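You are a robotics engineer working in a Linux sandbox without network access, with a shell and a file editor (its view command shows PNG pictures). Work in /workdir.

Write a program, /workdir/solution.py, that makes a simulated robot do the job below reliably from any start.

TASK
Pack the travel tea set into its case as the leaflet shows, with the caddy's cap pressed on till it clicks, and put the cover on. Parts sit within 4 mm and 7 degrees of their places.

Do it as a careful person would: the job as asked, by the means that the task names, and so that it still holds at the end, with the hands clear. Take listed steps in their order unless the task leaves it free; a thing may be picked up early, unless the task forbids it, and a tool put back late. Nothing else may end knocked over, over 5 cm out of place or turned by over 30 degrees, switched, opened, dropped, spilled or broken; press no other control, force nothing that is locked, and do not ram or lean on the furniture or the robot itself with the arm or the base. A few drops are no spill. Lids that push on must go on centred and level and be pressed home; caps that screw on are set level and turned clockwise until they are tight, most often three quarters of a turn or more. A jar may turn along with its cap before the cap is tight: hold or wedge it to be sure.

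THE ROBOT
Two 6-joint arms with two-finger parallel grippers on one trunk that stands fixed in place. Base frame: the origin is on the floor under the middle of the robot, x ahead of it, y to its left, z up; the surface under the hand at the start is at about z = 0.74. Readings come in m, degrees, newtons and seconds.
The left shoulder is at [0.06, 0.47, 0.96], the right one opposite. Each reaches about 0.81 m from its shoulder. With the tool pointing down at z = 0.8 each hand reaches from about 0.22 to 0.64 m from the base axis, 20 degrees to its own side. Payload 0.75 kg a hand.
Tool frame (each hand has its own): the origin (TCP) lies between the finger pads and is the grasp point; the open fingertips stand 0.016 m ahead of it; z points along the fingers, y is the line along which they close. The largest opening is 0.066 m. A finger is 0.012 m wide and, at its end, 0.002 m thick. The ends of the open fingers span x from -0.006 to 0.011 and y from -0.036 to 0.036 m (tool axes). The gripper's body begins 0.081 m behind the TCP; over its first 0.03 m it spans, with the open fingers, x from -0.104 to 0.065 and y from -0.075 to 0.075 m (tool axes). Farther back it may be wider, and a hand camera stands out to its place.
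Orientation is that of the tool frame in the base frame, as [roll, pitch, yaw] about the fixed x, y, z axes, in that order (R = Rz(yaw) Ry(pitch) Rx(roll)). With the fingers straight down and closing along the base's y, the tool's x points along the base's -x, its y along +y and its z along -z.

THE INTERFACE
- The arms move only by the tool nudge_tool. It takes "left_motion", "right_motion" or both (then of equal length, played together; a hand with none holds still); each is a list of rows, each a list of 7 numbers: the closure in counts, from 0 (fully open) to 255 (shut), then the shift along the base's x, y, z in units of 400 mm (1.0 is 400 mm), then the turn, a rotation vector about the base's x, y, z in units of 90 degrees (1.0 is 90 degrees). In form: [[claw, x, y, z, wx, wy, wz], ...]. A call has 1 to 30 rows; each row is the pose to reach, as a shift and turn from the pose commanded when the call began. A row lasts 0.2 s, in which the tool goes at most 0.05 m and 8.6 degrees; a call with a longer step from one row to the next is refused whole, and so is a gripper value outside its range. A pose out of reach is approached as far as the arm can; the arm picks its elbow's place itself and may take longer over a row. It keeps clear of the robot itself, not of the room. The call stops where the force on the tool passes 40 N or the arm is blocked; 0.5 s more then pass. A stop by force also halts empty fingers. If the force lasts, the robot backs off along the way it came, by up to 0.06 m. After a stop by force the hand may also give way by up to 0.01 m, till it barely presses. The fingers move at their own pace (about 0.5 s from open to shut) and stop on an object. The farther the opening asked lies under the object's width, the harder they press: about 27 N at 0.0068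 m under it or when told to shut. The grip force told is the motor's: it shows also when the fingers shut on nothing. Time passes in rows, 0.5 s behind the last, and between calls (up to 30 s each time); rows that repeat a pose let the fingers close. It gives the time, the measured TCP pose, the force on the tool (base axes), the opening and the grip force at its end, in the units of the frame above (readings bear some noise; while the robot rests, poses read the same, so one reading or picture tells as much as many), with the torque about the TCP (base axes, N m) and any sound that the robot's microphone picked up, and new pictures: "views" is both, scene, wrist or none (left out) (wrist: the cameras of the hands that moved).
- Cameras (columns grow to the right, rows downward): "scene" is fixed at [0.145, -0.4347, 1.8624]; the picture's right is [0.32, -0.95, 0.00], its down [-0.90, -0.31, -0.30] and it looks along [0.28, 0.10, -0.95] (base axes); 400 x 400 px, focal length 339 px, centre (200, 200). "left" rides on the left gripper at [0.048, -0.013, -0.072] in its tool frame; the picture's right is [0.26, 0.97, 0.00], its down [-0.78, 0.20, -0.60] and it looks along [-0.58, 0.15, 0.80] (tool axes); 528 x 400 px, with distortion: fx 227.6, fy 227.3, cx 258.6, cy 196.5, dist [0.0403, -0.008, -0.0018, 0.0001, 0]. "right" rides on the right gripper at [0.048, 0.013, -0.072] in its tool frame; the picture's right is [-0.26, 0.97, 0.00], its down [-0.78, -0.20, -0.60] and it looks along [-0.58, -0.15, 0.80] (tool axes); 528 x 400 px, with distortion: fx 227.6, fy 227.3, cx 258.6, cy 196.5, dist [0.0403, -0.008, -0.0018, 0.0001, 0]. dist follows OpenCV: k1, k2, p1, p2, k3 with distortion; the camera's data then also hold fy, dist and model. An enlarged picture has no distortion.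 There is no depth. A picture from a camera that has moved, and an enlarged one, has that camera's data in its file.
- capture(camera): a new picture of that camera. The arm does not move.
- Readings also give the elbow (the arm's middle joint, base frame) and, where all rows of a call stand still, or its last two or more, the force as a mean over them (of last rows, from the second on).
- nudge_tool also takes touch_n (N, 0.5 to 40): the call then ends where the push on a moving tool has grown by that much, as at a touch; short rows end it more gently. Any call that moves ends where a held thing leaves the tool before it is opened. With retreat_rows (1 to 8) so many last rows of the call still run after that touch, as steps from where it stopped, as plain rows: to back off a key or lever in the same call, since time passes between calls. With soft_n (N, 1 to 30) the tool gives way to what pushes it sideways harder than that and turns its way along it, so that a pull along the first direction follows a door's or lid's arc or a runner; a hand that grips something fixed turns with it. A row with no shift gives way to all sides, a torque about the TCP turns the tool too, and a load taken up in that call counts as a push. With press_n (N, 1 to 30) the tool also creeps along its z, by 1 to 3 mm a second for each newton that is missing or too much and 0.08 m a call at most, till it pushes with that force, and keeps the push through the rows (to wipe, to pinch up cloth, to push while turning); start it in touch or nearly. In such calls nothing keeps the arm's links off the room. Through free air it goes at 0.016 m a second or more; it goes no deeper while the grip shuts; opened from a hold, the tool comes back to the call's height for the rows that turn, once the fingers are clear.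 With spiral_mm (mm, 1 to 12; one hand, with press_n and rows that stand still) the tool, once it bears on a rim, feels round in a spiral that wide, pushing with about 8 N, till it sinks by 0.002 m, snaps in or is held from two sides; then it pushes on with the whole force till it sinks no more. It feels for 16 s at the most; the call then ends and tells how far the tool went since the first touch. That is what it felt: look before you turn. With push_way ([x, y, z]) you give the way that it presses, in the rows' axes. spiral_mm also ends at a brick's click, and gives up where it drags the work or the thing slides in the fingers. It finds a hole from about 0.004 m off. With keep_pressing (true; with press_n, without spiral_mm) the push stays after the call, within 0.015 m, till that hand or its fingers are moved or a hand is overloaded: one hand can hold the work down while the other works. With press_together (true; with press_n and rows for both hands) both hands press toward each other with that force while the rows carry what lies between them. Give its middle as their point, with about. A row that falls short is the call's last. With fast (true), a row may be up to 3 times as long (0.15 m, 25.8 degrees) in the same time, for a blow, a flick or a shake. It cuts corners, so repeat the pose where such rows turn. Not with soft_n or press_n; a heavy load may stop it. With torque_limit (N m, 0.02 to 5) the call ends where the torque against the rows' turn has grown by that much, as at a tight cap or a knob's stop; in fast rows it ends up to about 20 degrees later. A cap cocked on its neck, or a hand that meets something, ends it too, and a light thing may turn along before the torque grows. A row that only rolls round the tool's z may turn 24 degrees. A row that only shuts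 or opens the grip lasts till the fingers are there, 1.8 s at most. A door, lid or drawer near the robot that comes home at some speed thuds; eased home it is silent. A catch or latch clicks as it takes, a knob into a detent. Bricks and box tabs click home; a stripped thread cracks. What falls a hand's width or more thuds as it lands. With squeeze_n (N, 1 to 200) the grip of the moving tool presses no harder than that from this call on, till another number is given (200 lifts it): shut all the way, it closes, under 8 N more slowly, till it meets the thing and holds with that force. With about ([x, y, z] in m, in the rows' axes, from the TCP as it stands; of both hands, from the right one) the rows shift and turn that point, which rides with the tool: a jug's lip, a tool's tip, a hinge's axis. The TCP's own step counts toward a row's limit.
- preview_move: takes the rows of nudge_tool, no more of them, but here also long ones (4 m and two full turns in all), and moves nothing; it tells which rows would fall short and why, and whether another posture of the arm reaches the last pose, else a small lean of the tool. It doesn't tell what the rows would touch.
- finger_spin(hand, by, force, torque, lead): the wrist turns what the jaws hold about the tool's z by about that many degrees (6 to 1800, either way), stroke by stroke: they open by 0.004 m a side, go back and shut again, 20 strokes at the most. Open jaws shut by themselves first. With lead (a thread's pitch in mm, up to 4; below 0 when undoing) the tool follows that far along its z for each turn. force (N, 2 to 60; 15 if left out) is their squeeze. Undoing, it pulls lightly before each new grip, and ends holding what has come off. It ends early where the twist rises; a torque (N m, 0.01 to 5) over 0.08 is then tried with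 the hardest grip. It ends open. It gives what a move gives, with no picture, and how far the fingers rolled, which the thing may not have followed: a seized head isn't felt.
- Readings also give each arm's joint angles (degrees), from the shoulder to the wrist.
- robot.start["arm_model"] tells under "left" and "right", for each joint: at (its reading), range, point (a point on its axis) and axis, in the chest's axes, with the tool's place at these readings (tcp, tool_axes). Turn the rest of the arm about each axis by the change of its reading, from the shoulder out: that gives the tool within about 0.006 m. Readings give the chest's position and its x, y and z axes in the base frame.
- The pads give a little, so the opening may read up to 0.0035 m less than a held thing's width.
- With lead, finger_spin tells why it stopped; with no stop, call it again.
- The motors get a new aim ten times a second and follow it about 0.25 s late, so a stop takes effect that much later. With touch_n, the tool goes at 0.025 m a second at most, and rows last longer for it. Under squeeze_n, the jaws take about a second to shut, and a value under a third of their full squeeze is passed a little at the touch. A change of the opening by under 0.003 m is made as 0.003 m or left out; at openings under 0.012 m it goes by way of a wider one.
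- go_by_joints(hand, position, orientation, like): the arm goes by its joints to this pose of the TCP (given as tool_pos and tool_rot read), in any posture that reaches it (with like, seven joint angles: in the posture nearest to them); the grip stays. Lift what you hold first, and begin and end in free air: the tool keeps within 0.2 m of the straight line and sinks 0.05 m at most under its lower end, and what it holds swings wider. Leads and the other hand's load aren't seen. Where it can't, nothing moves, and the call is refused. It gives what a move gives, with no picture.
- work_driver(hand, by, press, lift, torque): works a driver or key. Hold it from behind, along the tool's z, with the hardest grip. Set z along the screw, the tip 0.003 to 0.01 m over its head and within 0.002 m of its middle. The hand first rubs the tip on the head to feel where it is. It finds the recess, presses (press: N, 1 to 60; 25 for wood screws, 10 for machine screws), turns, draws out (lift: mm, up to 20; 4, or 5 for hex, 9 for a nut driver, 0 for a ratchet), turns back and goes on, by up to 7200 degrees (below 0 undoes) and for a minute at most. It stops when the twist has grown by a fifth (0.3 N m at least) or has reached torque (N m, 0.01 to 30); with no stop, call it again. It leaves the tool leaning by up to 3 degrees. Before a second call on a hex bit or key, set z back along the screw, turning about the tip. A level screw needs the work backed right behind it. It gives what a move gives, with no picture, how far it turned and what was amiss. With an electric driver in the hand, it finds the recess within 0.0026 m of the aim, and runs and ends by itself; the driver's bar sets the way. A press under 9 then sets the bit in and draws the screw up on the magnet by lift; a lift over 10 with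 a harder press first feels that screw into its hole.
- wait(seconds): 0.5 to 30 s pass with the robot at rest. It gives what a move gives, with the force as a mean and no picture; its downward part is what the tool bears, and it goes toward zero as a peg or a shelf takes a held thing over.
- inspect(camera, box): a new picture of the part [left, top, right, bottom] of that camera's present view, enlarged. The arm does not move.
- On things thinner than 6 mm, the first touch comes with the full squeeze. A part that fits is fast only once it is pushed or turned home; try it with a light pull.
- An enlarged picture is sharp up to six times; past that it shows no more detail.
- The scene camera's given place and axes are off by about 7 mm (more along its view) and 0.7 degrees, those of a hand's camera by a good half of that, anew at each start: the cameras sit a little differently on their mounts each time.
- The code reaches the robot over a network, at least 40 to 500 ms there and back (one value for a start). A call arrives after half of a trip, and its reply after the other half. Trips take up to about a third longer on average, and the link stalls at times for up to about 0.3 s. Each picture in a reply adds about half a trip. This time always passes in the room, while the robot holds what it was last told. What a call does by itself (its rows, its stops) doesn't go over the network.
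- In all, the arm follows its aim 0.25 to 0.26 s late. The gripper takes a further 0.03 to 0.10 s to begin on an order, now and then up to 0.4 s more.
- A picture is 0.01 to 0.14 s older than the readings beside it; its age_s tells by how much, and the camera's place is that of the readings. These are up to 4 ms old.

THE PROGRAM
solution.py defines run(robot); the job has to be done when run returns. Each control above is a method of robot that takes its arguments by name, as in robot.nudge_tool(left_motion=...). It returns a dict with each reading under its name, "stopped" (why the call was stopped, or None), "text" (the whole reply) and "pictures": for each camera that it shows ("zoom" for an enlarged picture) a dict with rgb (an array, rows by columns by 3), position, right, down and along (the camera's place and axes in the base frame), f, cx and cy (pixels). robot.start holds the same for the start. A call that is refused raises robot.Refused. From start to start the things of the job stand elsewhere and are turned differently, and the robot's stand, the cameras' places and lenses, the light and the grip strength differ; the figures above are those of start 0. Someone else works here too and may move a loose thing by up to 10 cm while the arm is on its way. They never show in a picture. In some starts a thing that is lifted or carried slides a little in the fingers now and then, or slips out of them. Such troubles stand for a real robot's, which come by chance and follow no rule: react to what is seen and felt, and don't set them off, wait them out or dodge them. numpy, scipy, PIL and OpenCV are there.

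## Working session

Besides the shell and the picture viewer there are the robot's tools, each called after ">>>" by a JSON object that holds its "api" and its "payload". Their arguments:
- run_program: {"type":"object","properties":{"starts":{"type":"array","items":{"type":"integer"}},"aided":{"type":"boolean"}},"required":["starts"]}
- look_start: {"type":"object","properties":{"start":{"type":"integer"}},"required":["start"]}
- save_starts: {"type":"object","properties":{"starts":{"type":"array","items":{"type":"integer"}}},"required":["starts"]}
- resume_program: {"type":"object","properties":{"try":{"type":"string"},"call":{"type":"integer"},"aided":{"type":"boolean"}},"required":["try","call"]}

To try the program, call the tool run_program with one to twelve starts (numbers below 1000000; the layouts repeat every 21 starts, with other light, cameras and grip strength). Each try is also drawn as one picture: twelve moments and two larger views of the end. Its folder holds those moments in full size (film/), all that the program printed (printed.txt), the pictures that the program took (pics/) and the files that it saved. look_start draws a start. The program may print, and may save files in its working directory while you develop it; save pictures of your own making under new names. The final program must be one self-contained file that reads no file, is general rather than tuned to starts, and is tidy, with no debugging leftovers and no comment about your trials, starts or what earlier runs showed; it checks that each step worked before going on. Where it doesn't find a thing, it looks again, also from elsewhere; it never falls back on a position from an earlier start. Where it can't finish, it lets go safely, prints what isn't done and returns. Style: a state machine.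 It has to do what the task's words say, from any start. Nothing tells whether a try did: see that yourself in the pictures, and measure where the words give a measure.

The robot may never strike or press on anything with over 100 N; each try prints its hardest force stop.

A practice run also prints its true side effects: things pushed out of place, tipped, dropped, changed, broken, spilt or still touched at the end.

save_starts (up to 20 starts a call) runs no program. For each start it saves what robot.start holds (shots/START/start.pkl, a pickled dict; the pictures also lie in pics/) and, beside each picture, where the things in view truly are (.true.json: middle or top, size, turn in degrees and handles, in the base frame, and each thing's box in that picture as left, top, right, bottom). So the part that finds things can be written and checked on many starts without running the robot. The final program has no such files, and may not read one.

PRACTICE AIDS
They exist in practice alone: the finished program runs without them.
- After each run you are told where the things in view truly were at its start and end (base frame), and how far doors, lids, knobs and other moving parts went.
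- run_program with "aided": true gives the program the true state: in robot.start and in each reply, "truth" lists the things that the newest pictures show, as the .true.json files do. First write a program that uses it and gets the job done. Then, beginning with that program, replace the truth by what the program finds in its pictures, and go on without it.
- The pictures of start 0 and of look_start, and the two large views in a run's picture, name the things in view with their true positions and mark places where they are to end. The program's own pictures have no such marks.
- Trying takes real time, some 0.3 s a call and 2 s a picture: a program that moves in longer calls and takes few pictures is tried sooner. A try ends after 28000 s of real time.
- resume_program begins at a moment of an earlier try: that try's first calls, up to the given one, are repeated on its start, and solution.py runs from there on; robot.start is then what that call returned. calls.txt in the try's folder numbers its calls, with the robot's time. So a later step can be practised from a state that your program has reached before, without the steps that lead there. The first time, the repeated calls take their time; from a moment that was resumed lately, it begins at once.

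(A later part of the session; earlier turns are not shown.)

```bash
cd /workdir; ls; ls src tools; wc -l src/*.py; for s in 49 57 60 44; do echo "== $s"; tail -n 25 runs/043_start$s/trace.txt; done
```

```text
build.py
exp
out
pics
runs
shots
sol_026.py
sol_031.py
sol_032.py
sol_038.py
sol_pretidy.py
solution.py
src
src_024
src_025
src_027
src_028
src_031
src_032
src_032_bak
src_038
src_pretidy
src_v1
start0
tools
src:
a_core.py
b_shapes.py
c_view.py
d_map.py
e_arm.py
f_find.py
g_plan.py
h_job.py

tools:
an.py
cal1.py
cal2.py
cal3.py
cmp.py
cs.py
d1.py
d2.py
d3.py
dev.py
ds.py
e1.py
e2.py
e3.py
e30.py
e31.py
e32.py
e33.py
e4.py
e_cap.py
e_cap2.py
e_cap3.py
ed.py
fe.py
fin.py
fr1.py
fr2.py
fr3.py
fr4.py
fr5.py
fr6.py
geo0.py
h1.py
kin0.py
lg.py
mon.sh
mont.py
n1.py
o2.py
o2m.py
opt.py
p1.py
p2.py
pm.py
prof1.py
prof2.py
pv.py
pw.py
px.py
q1.py
q2.py
q3.py
q4.py
q5.py
q6.py
r1.py
r10.py
r11.py
r12.py
r13.py
r2.py
r20.py
r21.py
r22.py
r23.py
r24.py
r25.py
r26.py
r27.py
r28.py
r29.py
r3.py
r30.py
r31.py
r32.py
r33.py
r34.py
r35.py
r36.py
r37.py
r38.py
r39.py
r4.py
r40.py
r5.py
r6.py
r7.py
r8.py
r9.py
r9b.py
replay.py
s1.py
show.py
sm.py
sol.py
t1.py
t2.py
t3.py
t4.py
t5.py
t6.py
t7.py
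t8.py
truth.py
u1.py
u2.py
u3.py
v1.py
v2.py
v3.py
v4.py
v5.py
v6.py
v7.py
v8.py
vis0.py
w1.py
y1.py
y2.py
y3.py
y4.py
y5.py
y6.py
y7.py
y8.py
z1.py
z10.py
z11.py
z12.py
z13.py
z14.py
z15.py
z16.py
z2.py
z20.py
z21.py
z3.py
z4.py
z5.py
z6.py
z7.py
z8.py
z9.py
   160 src/a_core.py
   320 src/b_shapes.py
   260 src/c_view.py
    69 src/d_map.py
   156 src/e_arm.py
   411 src/f_find.py
   269 src/g_plan.py
   431 src/h_job.py
  2076 total
== 49
229 search green cup w=0.0 f=[-3.7  0.7  1.4]
   look 233: 5 seen LOST {'green cup'}  
   look 235: 5 seen LOST {'green cup'}  
   look 237: 3 seen LOST {'green cup'}  
== green cup right cost 4.1 tilt 40/26 seat t=649 cpu=180 wall=949
   look 245: 3 seen | green cup 0.94 [-1.9  2.6  0.7] tilt 64/64 
   look 247: 5 seen | green cup 0.87 [-1.7  2.6  0.5] tilt 64/64 
254 carry green cup w=45.2 f=[3.4 6.1 1.5]
   look 256: 5 seen  | held 0.85 [ 0.8  1.6 -0.4] tilt 59/59 grip [-3.3  0.8 -0.6  5.1  3.7 -0.4]
259 line_up green cup w=45.0 f=[ 9.3  6.4 -2.6]
   look 260: 2 seen | case 0.89 [ 0.1  3.1 -0.4] tilt 0/0 yaw 0.0 | held 0.81 [ 0.9  2.6 -1.2] tilt 1/1 grip [ 0.  -0.3  0.5 -0.5 -0.2  0. ]
   look 262: 2 seen | case 0.90 [-0.3  3.  -0.4] tilt 0/0 yaw -0.1 | held 0.82 [ 1.4  2.6 -1.3] tilt 0/0 grip [ 0.4 -0.1 -0.8 -0.5 -0.7  0. ]
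The green cup has slid in the fingers.
   look 264: 2 seen | case 0.90 [-0.5  2.7 -0.4] tilt 0/0 yaw -0.1 | held 0.81 [ 2.   3.3 -2. ] tilt 0/1 grip [ 0.5 -0.1 -1.   0.1 -0.5  0.3]
264 insert green cup w=45.0 f=[2.2 0.3 4.2]
      265 miss [ 0.4 -0.3  0.8] f [-0.6 -1.8  2.4] gap 20.3
      266 miss [ 0.2 -0.2 -0.7] f [1.8 0.2 2.8] gap 8.4
      267 miss [0.6 0.1 0.1] f [-2.3 -1.6  3.8] gap -1.8
   look 268: 2 seen  | held 0.92 [ 0.7  2.7 -0.5] tilt 1/0 grip [-0.1 -0.1  0.6  0.2  0.1  0.4]
268 release green cup w=45.0 f=[-2.3 -1.6  3.8]
   look 272: 2 seen | green cup 0.97 [ 1.5  4.4 -1.7] tilt 0/0 
272 accept green cup w=58.0 f=[14.1  9.5 -3.2]
272 make_room black cup w=58.0 f=[14.1  9.5 -3.2]
272 finish black cup w=58.0 f=[14.1  9.5 -3.2]
END calls=276 t=750 cpu=200 wall=1062 left: ['scoop', 'blue cup', 'black cup', 'pot', 'pitcher', 'caddy', 'cap', 'infuser', 'lid', 'cover'] {'black cup': 7, 'blocked': 3, ('search', 'black cup'): 6, ('search', 'white cup'): 2, ('search', 'green cup'): 2, 'room': 1}
== 57
   look 201: 5 seen LOST {'black cup'}  
   look 206: 1 seen LOST {'black cup'}  
   look 208: 1 seen LOST {'black cup'}  
   look 210: 2 seen LOST {'black cup'}  
   look 212: 1 seen LOST {'black cup'}  
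   look 214: 2 seen LOST {'black cup'}  
   look 216: 2 seen LOST {'black cup'}  
   look 218: 2 seen LOST {'black cup'}  
   look 220: 1 seen LOST {'black cup'}  
220 search black cup w=66.1 f=[7.6 7.  0.4]
   look 225: 3 seen LOST {'black cup'}  
   look 227: 2 seen LOST {'black cup'}  
   look 229: 2 seen LOST {'black cup'}  
== black cup right cost 89.9 tilt 24/38 [0.4, 0.075, 0.781] t=548 cpu=115 wall=744
   look 236: 2 seen | black cup UNSEEN [-56.8  13.6  -3.6] tilt 153/0 
236 search black cup w=63.0 f=[1.8 0.7 3.2]
   look 241: 2 seen LOST {'black cup'}  
   look 243: 3 seen LOST {'black cup'}  
   look 245: 1 seen LOST {'black cup'}  
== black cup right cost 12.8 tilt 12/0 [0.298, -0.027, 0.764] t=608 cpu=138 wall=814
   look 250: 3 seen | black cup 0.73 [ -66.6 -221.4    4.9] tilt 81/64 
== black cup right cost 12.2 tilt 9/9 [0.298, -0.003, 0.759] t=639 cpu=152 wall=860
   look 253: 2 seen | black cup UNSEEN [ -66.6 -221.4    4.9] tilt 81/64 
253 finish black cup w=63.0 f=[2.8 1.  0.9]
END calls=256 t=666 cpu=153 wall=880 left: ['scoop', 'blue cup', 'black cup', 'pot', 'pitcher', 'caddy', 'cap', 'infuser', 'lid', 'cover'] {'blocked': 3, ('search', 'white cup'): 2, ('search', 'green cup'): 2, 'black cup': 4, ('search', 'black cup'): 6}
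== 60
   look 290: 2 seen LOST {'black cup'}  
   look 292: 2 seen LOST {'black cup'}  
   look 294: 3 seen LOST {'black cup'}  
294 search black cup w=66.0 f=[-4.8 12.6 -2.2]
   look 296: 1 seen LOST {'black cup'}  
   look 298: 2 seen LOST {'black cup'}  
   look 300: 5 seen LOST {'black cup'}  
   look 302: 4 seen LOST {'black cup'}  
   look 304: 3 seen LOST {'black cup'}  
   look 306: 2 seen LOST {'black cup'}  
   look 308: 6 seen LOST {'black cup'}  
   look 310: 3 seen LOST {'black cup'}  
   look 312: 6 seen LOST {'black cup'}  
   look 316: 1 seen LOST {'black cup'}  
   look 318: 1 seen LOST {'black cup'}  
   look 320: 2 seen LOST {'black cup'}  
   look 322: 2 seen LOST {'black cup'}  
   look 324: 2 seen LOST {'black cup'}  
   look 326: 2 seen LOST {'black cup'}  
   look 328: 2 seen LOST {'black cup'}  
   look 330: 1 seen LOST {'black cup'}  
== black cup left cost 22.2 tilt 53/38 [0.412, 0.087, 0.772] t=812 cpu=189 wall=1030
   look 337: 0 seen | black cup UNSEEN [ 96.9 534.3  -5.3] tilt 172/0 
337 finish black cup w=63.0 f=[1.9 2.7 2.6]
END calls=341 t=872 cpu=189 wall=1061 left: ['scoop', 'blue cup', 'black cup', 'pot', 'pitcher', 'caddy', 'cap', 'infuser', 'lid', 'cover'] {'blocked': 3, ('search', 'green cup'): 2, 'white cup': 3, ('search', 'white cup'): 2, ('search', 'black cup'): 6}
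== 44
254 carry scoop w=18.4 f=[ 4.4  2.  -3.9]
   look 255: 2 seen  | held -1.00 [ 3.9 -6.9 -0.7] tilt 0/180 yaw -0.1 grip [ 1.   0.   0.6  0.1  0.2 -0. ]
256 line_up scoop w=18.4 f=[-4.9  0.1  1.1]
   look 257: 2 seen | case 0.77 [ 3.4 -6.2 -0.4] tilt 0/0 yaw -0.8 | held -1.00 [ 3.9 -7.   0.2] tilt 0/180 yaw -0.1 grip [ 1.   0.   0.6  0.1  0.2 -0. ]
257 retry scoop w=18.4 f=[-4.9  0.1  1.1]
257 carry scoop w=18.4 f=[-4.9  0.1  1.1]
   look 258: 2 seen  | held -1.00 [ 4.  -7.1  0.2] tilt 0/180 yaw -0.2 grip [ 1.   0.   0.6  0.1  0.2 -0. ]
259 line_up scoop w=18.4 f=[-1.5  1.1 -6.6]
   look 260: 2 seen | case 0.77 [ 3.5 -6.4 -0.4] tilt 0/0 yaw -0.7 | held -1.00 [ 4.2 -6.4 -0.2] tilt 0/180 yaw -0.6 grip [ 1.   0.   0.6  0.1  0.2 -0. ]
260 retry scoop w=18.4 f=[-1.5  1.1 -6.6]
260 carry scoop w=18.4 f=[-1.5  1.1 -6.6]
   look 261: 2 seen  | held -1.00 [ 3.1 -6.4 -0.2] tilt 0/180 yaw -0.6 grip [-0. -0.  0.  0. -0.  0.]
   TEXT 262 stopped in row 20 (right hand): the held thing left the tool; the commanded pose is now the measured one
   BLOCKED 262 ('stopped in row 20 (right hand): the held thing left the tool; the commanded po ['carry', 'carry', 'travel', 'follow', '_send']
Held up: stopped in row 20 (right hand): the held thing left the tool; the commanded pose is now the measured one
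262 recover scoop w=0.0 f=[ 4.8  2.6 -0.5]
The scoop has slipped out of the fingers.
263 search scoop w=0.0 f=[4.6 4.2 0.5]
   look 266: 3 seen LOST {'scoop'}  
   look 268: 2 seen LOST {'scoop'}  
   look 270: 2 seen LOST {'scoop'}  
270 make_room scoop w=65.9 f=[-10.8  -5.7  -1.1]
270 make_room scoop w=65.9 f=[-10.8  -5.7  -1.1]
270 finish scoop w=65.9 f=[-10.8  -5.7  -1.1]
END calls=273 t=595 cpu=107 wall=824 left: ['scoop', 'blue cup', 'pot', 'pitcher', 'caddy', 'cap', 'infuser', 'lid', 'cover'] {'blocked': 5, ('search', 'white cup'): 2, ('search', 'green cup'): 2, ('search', 'black cup'): 2, 'scoop': 8, ('search', 'scoop'): 6, 'room': 3, ('retry', 'scoop'): 3}
```

```bash
cd /workdir; cat src/b_shapes.py
```

```text
# ---------------------------------------------------------------- shapes (given in millimetres)

class Convex:
    """A convex solid: the hull of 3-D corners, or an (r, z) profile turned about the z axis."""

    def __init__(self, corners):
        corners = np.array(corners, float) * MM
        self.round = corners.shape[1] == 2
        if self.round:
            a = np.arange(64) * np.pi / 32
            r, z = corners[:, :1], corners[:, 1:]
            self.points = np.stack([r * np.cos(a), r * np.sin(a), z + 0 * a], -1).reshape(-1, 3)
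            corners = np.r_[corners, corners * [-1, 1]]
        else:
            self.points = corners
        planes = np.unique(ConvexHull(corners).equations.round(7), axis=0)
        self.planes = planes[planes[:, 0] >= 0] if self.round else planes

    def gap(self, P):
        """Distance of points from the surface, negative inside."""
        if self.round:
            P = np.stack([np.hypot(P[..., 0], P[..., 1]), P[..., 2]], -1)
        return (P @ self.planes[:, :-1].T + self.planes[:, -1]).max(-1)

    def outline(self, eye, count):
        """Points and tangents of the silhouette as seen from an eye."""
        rays = self.points - eye
        along = unit(rays.mean(0))
        across = unit(np.cross(along, [0.31, 0.57, 0.76]))
        flat = rays @ np.stack([across, np.cross(along, across)], 1) / np.maximum(rays @ along, MM)[:, None]
        ring = cv2.convexHull((flat * 1000).astype(np.float32), returnPoints=False)[:, 0]
        ring = np.r_[ring, ring[0]]
        length = np.r_[0, np.cumsum(norm(np.diff(flat[ring], axis=0), axis=1))]
        at = (np.arange(count) + 0.5) / count * length[-1]
        i = np.searchsorted(length, at) - 1
        a, b = self.points[ring[i]], self.points[ring[i + 1]]
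        return a + ((at - length[i]) / (length[i + 1] - length[i]))[:, None] * (b - a), unit(b - a)


def box(x, y, z):
    return Convex(list(itertools.product(x, y, z)))


def circle(r, z, count=40, centre=(0, 0), ridge=0.0):
    """Edge samples: point, tangent, and the half width of a bright band
    (0 for a plain edge, below 0 for one that is brighter on its right)."""
    a = (np.arange(count) + 0.5) * 2 * np.pi / count
    c, s, o = np.cos(a), np.sin(a), np.zeros(count)
    return np.stack([(centre[0] + r * c) * MM, (centre[1] + r * s) * MM, o + z * MM, -s, c, o, o + ridge * MM], 1)


def lip(edges, eye):
    """Edges with each bright band, taken as a round lip, given by its silhouettes from an eye."""
    bands = np.concatenate([edges[edges[:, 6] > 0] * [1, 1, 1, way, way, way, 1] for way in (-1, 1)])
    across = unit(np.cross(bands[:, 3:6], bands[:, :3] - eye))
    shown = across[:, 2] > np.where((across * bands[:, :3])[:, :2].sum(1) > 0, -0.2, 0.15)
    bands = np.c_[bands[:, :3] + bands[:, 6:] * across, bands[:, 3:6], -bands[:, 6]]
    return np.r_[edges[edges[:, 6] <= 0], bands[shown]]


def signed(edges, way):
    """The edges of an outline that is brighter outside (way 1) or inside (way -1), seen from above."""
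    return edges * [1, 1, 1, way, way, way, 0] - [0, 0, 0, 0, 0, 0, MM]


def line(a, b, step=6.0):
    """Edge samples from one point to another."""
    a, b = np.array(a, float), np.array(b, float)
    count = max(2, int(norm(b - a) / step))
    share = (np.arange(count)[:, None] + 0.5) / count
    return np.c_[(a + share * (b - a)) * MM, np.tile(np.r_[unit(b - a), 0.0], (count, 1))]


def rectangle(x, y, z, step=6.0, centre=(0, 0), corner=0.0):
    """The sides of a rectangle, but for some length at each corner."""
    ends = np.array([(centre[0] + i * x, centre[1] + j * y, z) for i, j in ((-1, -1), (1, -1), (1, 1), (-1, 1))])
    return np.concatenate([line(a + corner * unit(b - a), b - corner * unit(b - a), step)
                           for a, b in zip(np.roll(ends, 1, 0), ends)])


def band(r, z, out, up, *paints, count=16, centre=(0, 0)):
    """A colour patch: points on a circle, their normals, and the paints that they may show."""
    rows = circle(r, z, count, centre)
    return rows[:, :3], unit(np.c_[out * rows[:, 4], -out * rows[:, 3], np.full(count, up)]), paints


def spots(points, *paints, normal=UP):
    """A colour patch of single points."""
    points = np.array(list(points), float) * MM
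    return points, np.tile(normal, (len(points), 1)), paints


def frame(x, y, z, *paints, step=40.0, out=0.0):
    """A colour patch along a rectangle."""
    rows = rectangle(x, y, z, step)
    return rows[:, :3], unit(np.c_[out * rows[:, 4], -out * rows[:, 3], np.ones(len(rows))]), paints


class Shape:
    """Convex pieces, the edges drawn on them, the silhouettes that are edges too (piece, samples,
    lowest and highest z), and the colour patches. Seen from close by, or fallen over, a thing may
    show finer edges, and the paint under its foot. A hollow thing hides its own edges only behind its walls."""

    def __init__(self, pieces, edges=(), outlines=(), patches=(), fine=None, walls=None, sole=None):
        self.pieces, self.patches, self.round, self.contents = pieces, patches, pieces[0].round, []
        self.sole = [band(12, 0, 0, -1, sole, count=8)] if sole else []
        self.walls = Shape(walls) if walls else self
        self.points = np.concatenate([piece.points for piece in pieces])
        self.outlines = [(pieces[i], *rest) for i, *rest in outlines]
        self.edges = np.concatenate(edges) if edges else np.zeros((0, 7))
        self.fine = np.concatenate(fine) if fine else self.edges
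        low, high = self.points.min(0), self.points.max(0)
        self.middle, self.height = (low + high) / 2, high[2]
        self.corners = np.array([self.middle] + list(itertools.product(*zip(low, high))))
        self.size = norm(self.points - self.middle, axis=1).max()
        self.radius = norm(self.points[:, :2], axis=1).max()

    def gap(self, P):
        return np.min([piece.gap(P) for piece in self.pieces], axis=0)


# A colour is log green, log red less that, and log blue less that, all against the fingers' grey.
# A paint is a mean colour and its standard deviations.
TINTS = np.float32([[0, 1, 0], [1, -1, -1], [0, 0, 1]])
PAINTS = {name: np.float32(values) for name, values in {
    "table": (1.0, -0.12, -0.07, 0.22, 0.025, 0.025), "wood": (1.35, 0.165, -0.32, 0.17, 0.035, 0.065),
    "foam": (1.1, 0.03, -0.01, 0.15, 0.02, 0.02), "paper": (1.58, 0.0, 0.0, 0.14, 0.025, 0.025),
    "wicker": (1.05, 0.2, -0.33, 0.22, 0.045, 0.07), "cloth": (0.7, 0.25, -0.1, 0.36, 0.27, 0.2),
    "handle": (0.6, 0.2, -0.1, 0.29, 0.06, 0.055), "rim": (1.46, 0.02, -0.085, 0.15, 0.035, 0.035),
    "green": (1.04, -0.06, -0.24, 0.12, 0.04, 0.04), "green inside": (0.92, -0.15, -0.15, 0.16, 0.025, 0.025),
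    "blue": (0.42, -0.06, 0.21, 0.17, 0.08, 0.08), "blue inside": (0.9, -0.05, 0.025, 0.15, 0.015, 0.02),
    "white": (1.08, 0.04, -0.09, 0.14, 0.055, 0.05), "white inside": (0.95, 0.0, -0.018, 0.16, 0.015, 0.02),
    "black": (0.0, 0.19, -0.3, 0.22, 0.04, 0.06), "black inside": (-0.35, 0.2, -0.18, 0.25, 0.075, 0.09),
    "clay": (0.2, 0.56, -0.29, 0.12, 0.04, 0.04), "clay inside": (-0.4, 0.51, -0.17, 0.22, 0.1, 0.075),
    "cream": (1.19, 0.085, -0.21, 0.12, 0.025, 0.03), "cream inside": (0.68, 0.05, -0.175, 0.24, 0.022, 0.045),
    "foil": (1.25, 0.1, -0.4, 0.29, 0.055, 0.13), "label": (0.1, 0.85, -0.28, 0.2, 0.13, 0.075),
    "tin": (1.45, 0.0, -0.025, 0.24, 0.03, 0.032), "tin side": (0.58, 0.16, -0.3, 0.15, 0.1, 0.1),
    "steel": (1.5, -0.025, 0.025, 0.32, 0.03, 0.035), "steel inside": (0.92, -0.03, 0.055, 0.25, 0.016, 0.02),
    "mesh": (0.72, 0.08, -0.2, 0.16, 0.1, 0.09), "lid": (0.87, 0.335, -0.09, 0.12, 0.04, 0.04),
    "scoop": (0.56, 0.28, -0.33, 0.18, 0.05, 0.11), "mesh lit": (1.0, -0.03, 0.0, 0.42, 0.07, 0.09),
    "dull foil": (0.72, 0.125, -0.48, 0.2, 0.04, 0.07), "glare": (1.85, -0.04, 0.0, 0.16, 0.04, 0.06),
    "bare clay": (0.75, 0.4, -0.25, 0.3, 0.07, 0.06), "steel lit": (1.2, -0.03, 0.03, 0.55, 0.045, 0.055),
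    "dull tin": (1.1, 0.01, -0.03, 0.27, 0.022, 0.025), "dark tin": (0.05, 0.03, -0.06, 0.22, 0.025, 0.035),
    "table in tin": (0.42, -0.07, -0.09, 0.16, 0.025, 0.028), "dull steel": (1.28, -0.025, 0.035, 0.28, 0.028, 0.035),
    "dark steel": (0.58, -0.015, 0.03, 0.22, 0.025, 0.03),
}.items()}
# A side that is turned upward catches more light.
LIT = np.float32([0.25, 0, 0, 0.15, 0.01, 0.01])
PAINTS = {name + " lit": values + LIT for name, values in PAINTS.items()} | PAINTS
GROUND, MIRRORED = ("table", "wood", "foam"), ("table in tin", "tin side")


def vessel(profile, rim, thick, inside, outside, sole=None):
    """An open pot with a round lip, which is centred level with its profile's last point."""
    top, wide = profile[-1][1], max(r for r, _ in profile)
    return Shape([Convex(profile)], [circle(rim + 0.2, top + 0.4, 56, ridge=1.6)], [(0, 64, 3.0, top - 3.0)],
                 [band(0.6 * rim, top, 0, 1, inside, count=8), band(rim, top + 0.4, 0, 1, "rim"),
                  band(wide - 1, np.tile([0.35, 0.55, 0.75], 10) * top, 1, -0.2, outside, count=30),
                  band(wide + 8, 0, 1, 0.3, *GROUND)], fine=[circle(rim, top, 56, ridge=thick)], sole=sole)


def cup(inside, outside):
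    return vessel([(14, 0), (18.45, 4.5), (20.75, 9), (22, 15), (23.6, 33)], 21.85, 1.05, inside, outside)


def scoop():
    """A trough with open ends. Its sections are (y, z) points of one half."""
    def trough(section, *sides):
        return Convex([(x, side * y, z) for x in (-53, 53) for side in sides for y, z in section])

    hull = [(0, 0), (4, 0.6), (8, 2.7), (10.4, 7), (10.9, 11), (10.9, 14.3)]
    bed = [(0, 0), (4, 0.6), (8, 2.7), (6.5, 5.5), (0, 2.7)]
    wall = [(8, 2.7), (10.9, 9), (10.9, 14.3), (8.05, 14.3), (6.5, 5.5)]
    end = [((0, 2.7), (3.3, 3.1)), ((3.3, 3.1), (6.5, 5.5)), ((6.5, 5.5), (8.05, 11)), ((8.05, 14.3), (10.9, 14.3))]
    edges = [line((-52, y, 14.3), (52, y, 14.3), 4) for y in (-10.9, -8.05, 8.05, 10.9)]
    edges += [line((x, side * a[0], a[1]), (x, side * b[0], b[1]), 1.2)
              for x in (-53, 53) for side in (-1, 1) for a, b in end]
    patches = [spots(itertools.product(range(-30, 31, 12), (-5, 5), [8]), "scoop"),
               spots(itertools.product((-47, 47), (-5, 0, 5), [6]), "scoop"),
               frame(62, 21, 4, *GROUND, step=14, out=0.5)]
    return Shape([trough(hull, -1, 1)], edges, [(0, 90, -1, 13.8)], patches,
                 walls=[trough(part, side) for side in (-1, 1) for part in (bed, wall)])


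def leaflet():
    """A folded card that stands like a tent, with its face toward -x."""
    def face(places):
        return spots([(-96.5 + 0.364 * z, y, z) for y, z in places], "paper", normal=(-0.94, 0, 0.34))

    beside = [(-108, y, 0) for y in range(-200, 201, 25)] + [(x, y, 0) for x in (-90, -70) for y in (-230, 230)]
    patches = [face(itertools.product(range(-195, 196, 30), (8, 50))),
               face(itertools.product((-200, 200), range(20, 200, 30))), spots(beside, "table")]
    tent = Convex([(x, y, z) for y in (-210, 210) for x, z in ((-96.5, 0), (96.5, 0), (0, 265))])
    return Shape([tent], patches=patches)


PARTS = {
    "scoop": scoop(),
    "green cup": cup("green inside", "green"),
    "blue cup": cup("blue inside", "blue"),
    "white cup": cup("white inside", "white"),
    "black cup": cup("black inside", "black"),
    "pot": vessel([(21, 0), (27.7, 6), (29.55, 11), (30, 17), (29.75, 30), (28.45, 44.9)],
                  26.95, 1.05, "clay inside", "clay", "bare clay"),
    "pitcher": vessel([(19, 0), (24.6, 6), (26.45, 11), (27.05, 17), (26.35, 35), (24.95, 59.1)],
                      23.8, 1.2, "cream inside", "cream"),
    "caddy": Shape(
        [Convex([(21.55, 0), (22.55, 1), (22.55, 50), (21.55, 51)]), Convex([(20.1, 51), (20.1, 61.5), (18.8, 62.4)])],
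        [circle(18.8, 62.4), circle(22.55, 43.5), circle(22.55, 7.5)], [(0, 56, -1, 49), (1, 40, 54, 62)],
        [band(12, 63, 0, 1, "foil", "dull foil", "glare"), band(22.5, 36, 1, 0, "label"), band(22.5, 14, 1, 0, "label"),
         band(31, 0, 1, 0.3, *GROUND)], sole="steel lit"),
    "cap": Shape(
        [Convex([(22.7, -0.3), (22.7, 14.35), (21.25, 16)])], [circle(21.25, 16, 56)], [(0, 56, -1, 13.8)],
        [band(18, 16, 0, 1, "tin"), band(8, 16, 0, 1, "tin", count=6), band(23, 7, 1, 0, *MIRRORED),
         band(31, 0, 1, 0.6, *GROUND)],
        fine=[circle(21.25, 16, 56), circle(22.7, 14.35, 56), circle(22.7, -0.3, 44), circle(20.4, -0.3, 44)]),
    "infuser": Shape(
        [Convex([(26.9, 25.3), (26.9, 36.6)]), Convex([(21, 0), (23.1, 2), (23.1, 25.3)])],
        [circle(26.9, 36.6, 56), circle(23.5, 36.6, 56)], [(0, 56, 24, 35.5), (1, 48, -1, 24)],
        [band(14, 37, 0, 1, "steel inside", count=8), band(25, 37, 0, 1, "steel"), band(23, 14, 1, -0.4, "mesh"),
         band(34, 0, 1, 0.3, *GROUND)]),
    "lid": Shape(
        [Convex([(27.3, 7), (27.1, 9.2), (18, 12), (7, 14)]), Convex([(7.9, 13), (6.9, 25), (6.7, 26.8)]),
         Convex([(21, 0), (21, 7)])],
        [circle(27.1, 9.2, 60)], [(0, 72, 0, 30)],
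        [band(23, 10, 0, 1, "lid"), band(12, 13, 0, 1, "lid", count=8), band(36, 2, 1, 0.8, *GROUND)],
        fine=[circle(27.1, 9.2, 60), circle(6.7, 26.8, 20)]),
}
# The bright metal parts: their paints where they face up, and their faces with the paints that show sideways.
METALS = {
    PARTS["cap"]: (("dull tin",), [band(22.7, 7, 1, 0, *MIRRORED, count=32), band(21.4, 0, 0, -1, *MIRRORED),
                                   band(11, 0, 0, -1, "dark tin"), band(12, 16, 0, 1, *MIRRORED)]),
    PARTS["infuser"]: (("dull steel", "steel inside"),
                       [band(np.tile([26.9, 23.1, 23.1], 18), np.tile([31, 18, 7], 18), 1, 0, "mesh", count=54),
                        band(12, 37, 0, 1, "dark steel"), band(12, 0, 0, -1, "mesh", "wood", "table in tin")]),
}
CUPS, TALL = ("green cup", "blue cup", "white cup", "black cup"), ("pot", "pitcher", "caddy")

# The case as the leaflet shows it: heights of its foam and its floor, and x, y and radius of each pocket.
FOAM, FLOOR = 25.0, 10.0
POCKETS = {"green cup": (-102, -23.8, 23.3), "blue cup": (-34, -23.8, 23.3), "white cup": (34, -23.8, 23.3),
           "black cup": (102, -23.8, 23.3), "pot": (-88, 47, 31.45), "pitcher": (5, 47, 28.5), "caddy": (92, 47, 23.95)}
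SLOT = (0, -71.5)
CASE = Shape(
    [box((-138.5, 138.5), (-93.5, 93.5), (0, FOAM)), box((-146, 146), (-101, 101), (0, FLOOR))],
    [circle(r, FOAM, 32, (x, y)) for x, y, r in POCKETS.values()]
    + [rectangle(54.55, 12.85, FOAM, centre=SLOT), signed(rectangle(134.9, 89.8, FOAM + 1.1), 1)], [],
    [spots(itertools.product(range(-120, 121, 60), (-70, 8), [FOAM]), "foam"), frame(124, 82, FOAM, "foam"),
     spots([(x + i, y + j, FLOOR + 1) for x, y, _ in map(POCKETS.get, TALL)
            for i, j in ((-7, 0), (7, 0), (0, 7), (0, -7))], "wood"),
     frame(166, 121, 0, "table", "wood", out=0.5)])
COVER = Shape(
    [box((-144.1, 144.1), (-99.2, 99.2), (0, 86.8)), box((-54.2, 54.2), (-7.7, 7.7), (107, 118)),
     box((-46, 46), (-5, 5), (86.8, 107))],
    [rectangle(144.1, 99.2, 86.8, 8)], [(0, 150, -1, 86), (1, 60, 100, 130)],
    [frame(130, 85, 87, "wood", step=70), spots([(x, 0, 116) for x in range(-36, 37, 12)], "handle"),
     frame(165, 120, 0, "table", out=3.0), frame(80, 50, 87, "wood")])
BOARD = Shape(
    [box((-140, 140), (-160, 160), (0, 8))], [signed(rectangle(140, 160, 8), -1)], [],
    [frame(128, 148, 8, "wood"), frame(154, 174, 0, "table", out=0.3)])
BASKET = Shape(
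    [Convex([(i * x, j * y, z) for i in (-1, 1) for j in (-1, 1) for x, y, z in ((200, 135, 0), (205, 140, 77))]),
     Convex([(i * x, j * y, z) for i in (-1, 1) for j in (-1, 1) for x, y, z in ((195, 130, 77), (170, 60, 138))])],
    [signed(rectangle(205, 140, 75, 8, corner=20), -1)], [],
    [frame(199, 134, 72, "wicker"), frame(175, 110, 40, "wicker", "cloth"), frame(222, 157, 0, "table", out=2.0)],
    walls=[box((-150, 150), (-60, 60), (0, 100))])
LEAFLET = leaflet()

# Where each thing belongs: on what, at which place in that, and how far it has to go in.
SEATS = {"scoop": ("case", (*SLOT, 20.5), 5.5),
         **{name: ("case", (x, y, FLOOR), 16) for name, (x, y, _) in POCKETS.items()},
         "cap": ("caddy", (0, 0, 52.5), 10), "infuser": ("pot", (0, 0, 19.5), 26.5), "lid": ("infuser", (0, 0, 30), 7),
         "cover": ("case", (0, 0, FLOOR), 17)}
NESTED = ("infuser", "lid")

# A finger in the tool frame: the x of its middle, the z of its tip, and the corners of its blade and its flange.
PAD_X, TIP = 2.4, 17.0
BLADE = ((5.1, 0, TIP), (5.1, 2.5, TIP), (13.5, 17.5, -21), (27, 6, -47), (19, 25, -47), (22, 8, -75), (20, 27, -75))
FLANGE = ((11.5, -29.5), (16, -37), (17, -47), (17, -70))


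def fingers(width):
    """Both fingers of a gripper that is open by a width (m), in the tool frame."""
    def corner(x, y, z):
        return PAD_X + x, side * (width / MM / 2 + y), z

    pieces, edges = [], []
    for side in (-1, 1):
        pieces.append(Convex([corner(s * x, y, z) for s in (-1, 1) for x, y, z in BLADE]))
        pieces.append(Convex([corner(s * x, y, z) for s in (-1, 1) for y in (18, 37.5) for x, z in FLANGE]))
        edges += [line(corner(4, 0, TIP), corner(-4, 0, TIP), 1.0),
                  line(corner(5.1, 2.5, TIP), corner(13.45, 17.5, -21), 2.5),
                  line(corner(-5.1, 0, TIP), corner(-24.85, 5.5, -41), 3.5)]
    return Shape(pieces, edges)


class Body:
    """A thing in the room."""

    def __init__(self, name, shape, T):
        self.name, self.shape, self.T = name, shape, T

    @property
    def middle(self):
        return apply(self.T, self.shape.middle)

    def gap(self, P):
        return self.shape.gap(apply(inv(self.T), P))


def filled(places):
    """The case with parts at places in it: their edges count as its own, their colours stand for its pockets'."""
    shape = copy.copy(CASE)
    shape.contents = [Body(name, PARTS[name], T) for name, T in places.items() if name in PARTS]
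    tops = [(apply(body.T, points), normals, paints) for body in shape.contents if body.name in ("scoop", *CUPS)
            for points, normals, paints in body.shape.patches[:1]]
    shape.patches = CASE.patches[:2] + tops + CASE.patches[3:]
    return shape
```

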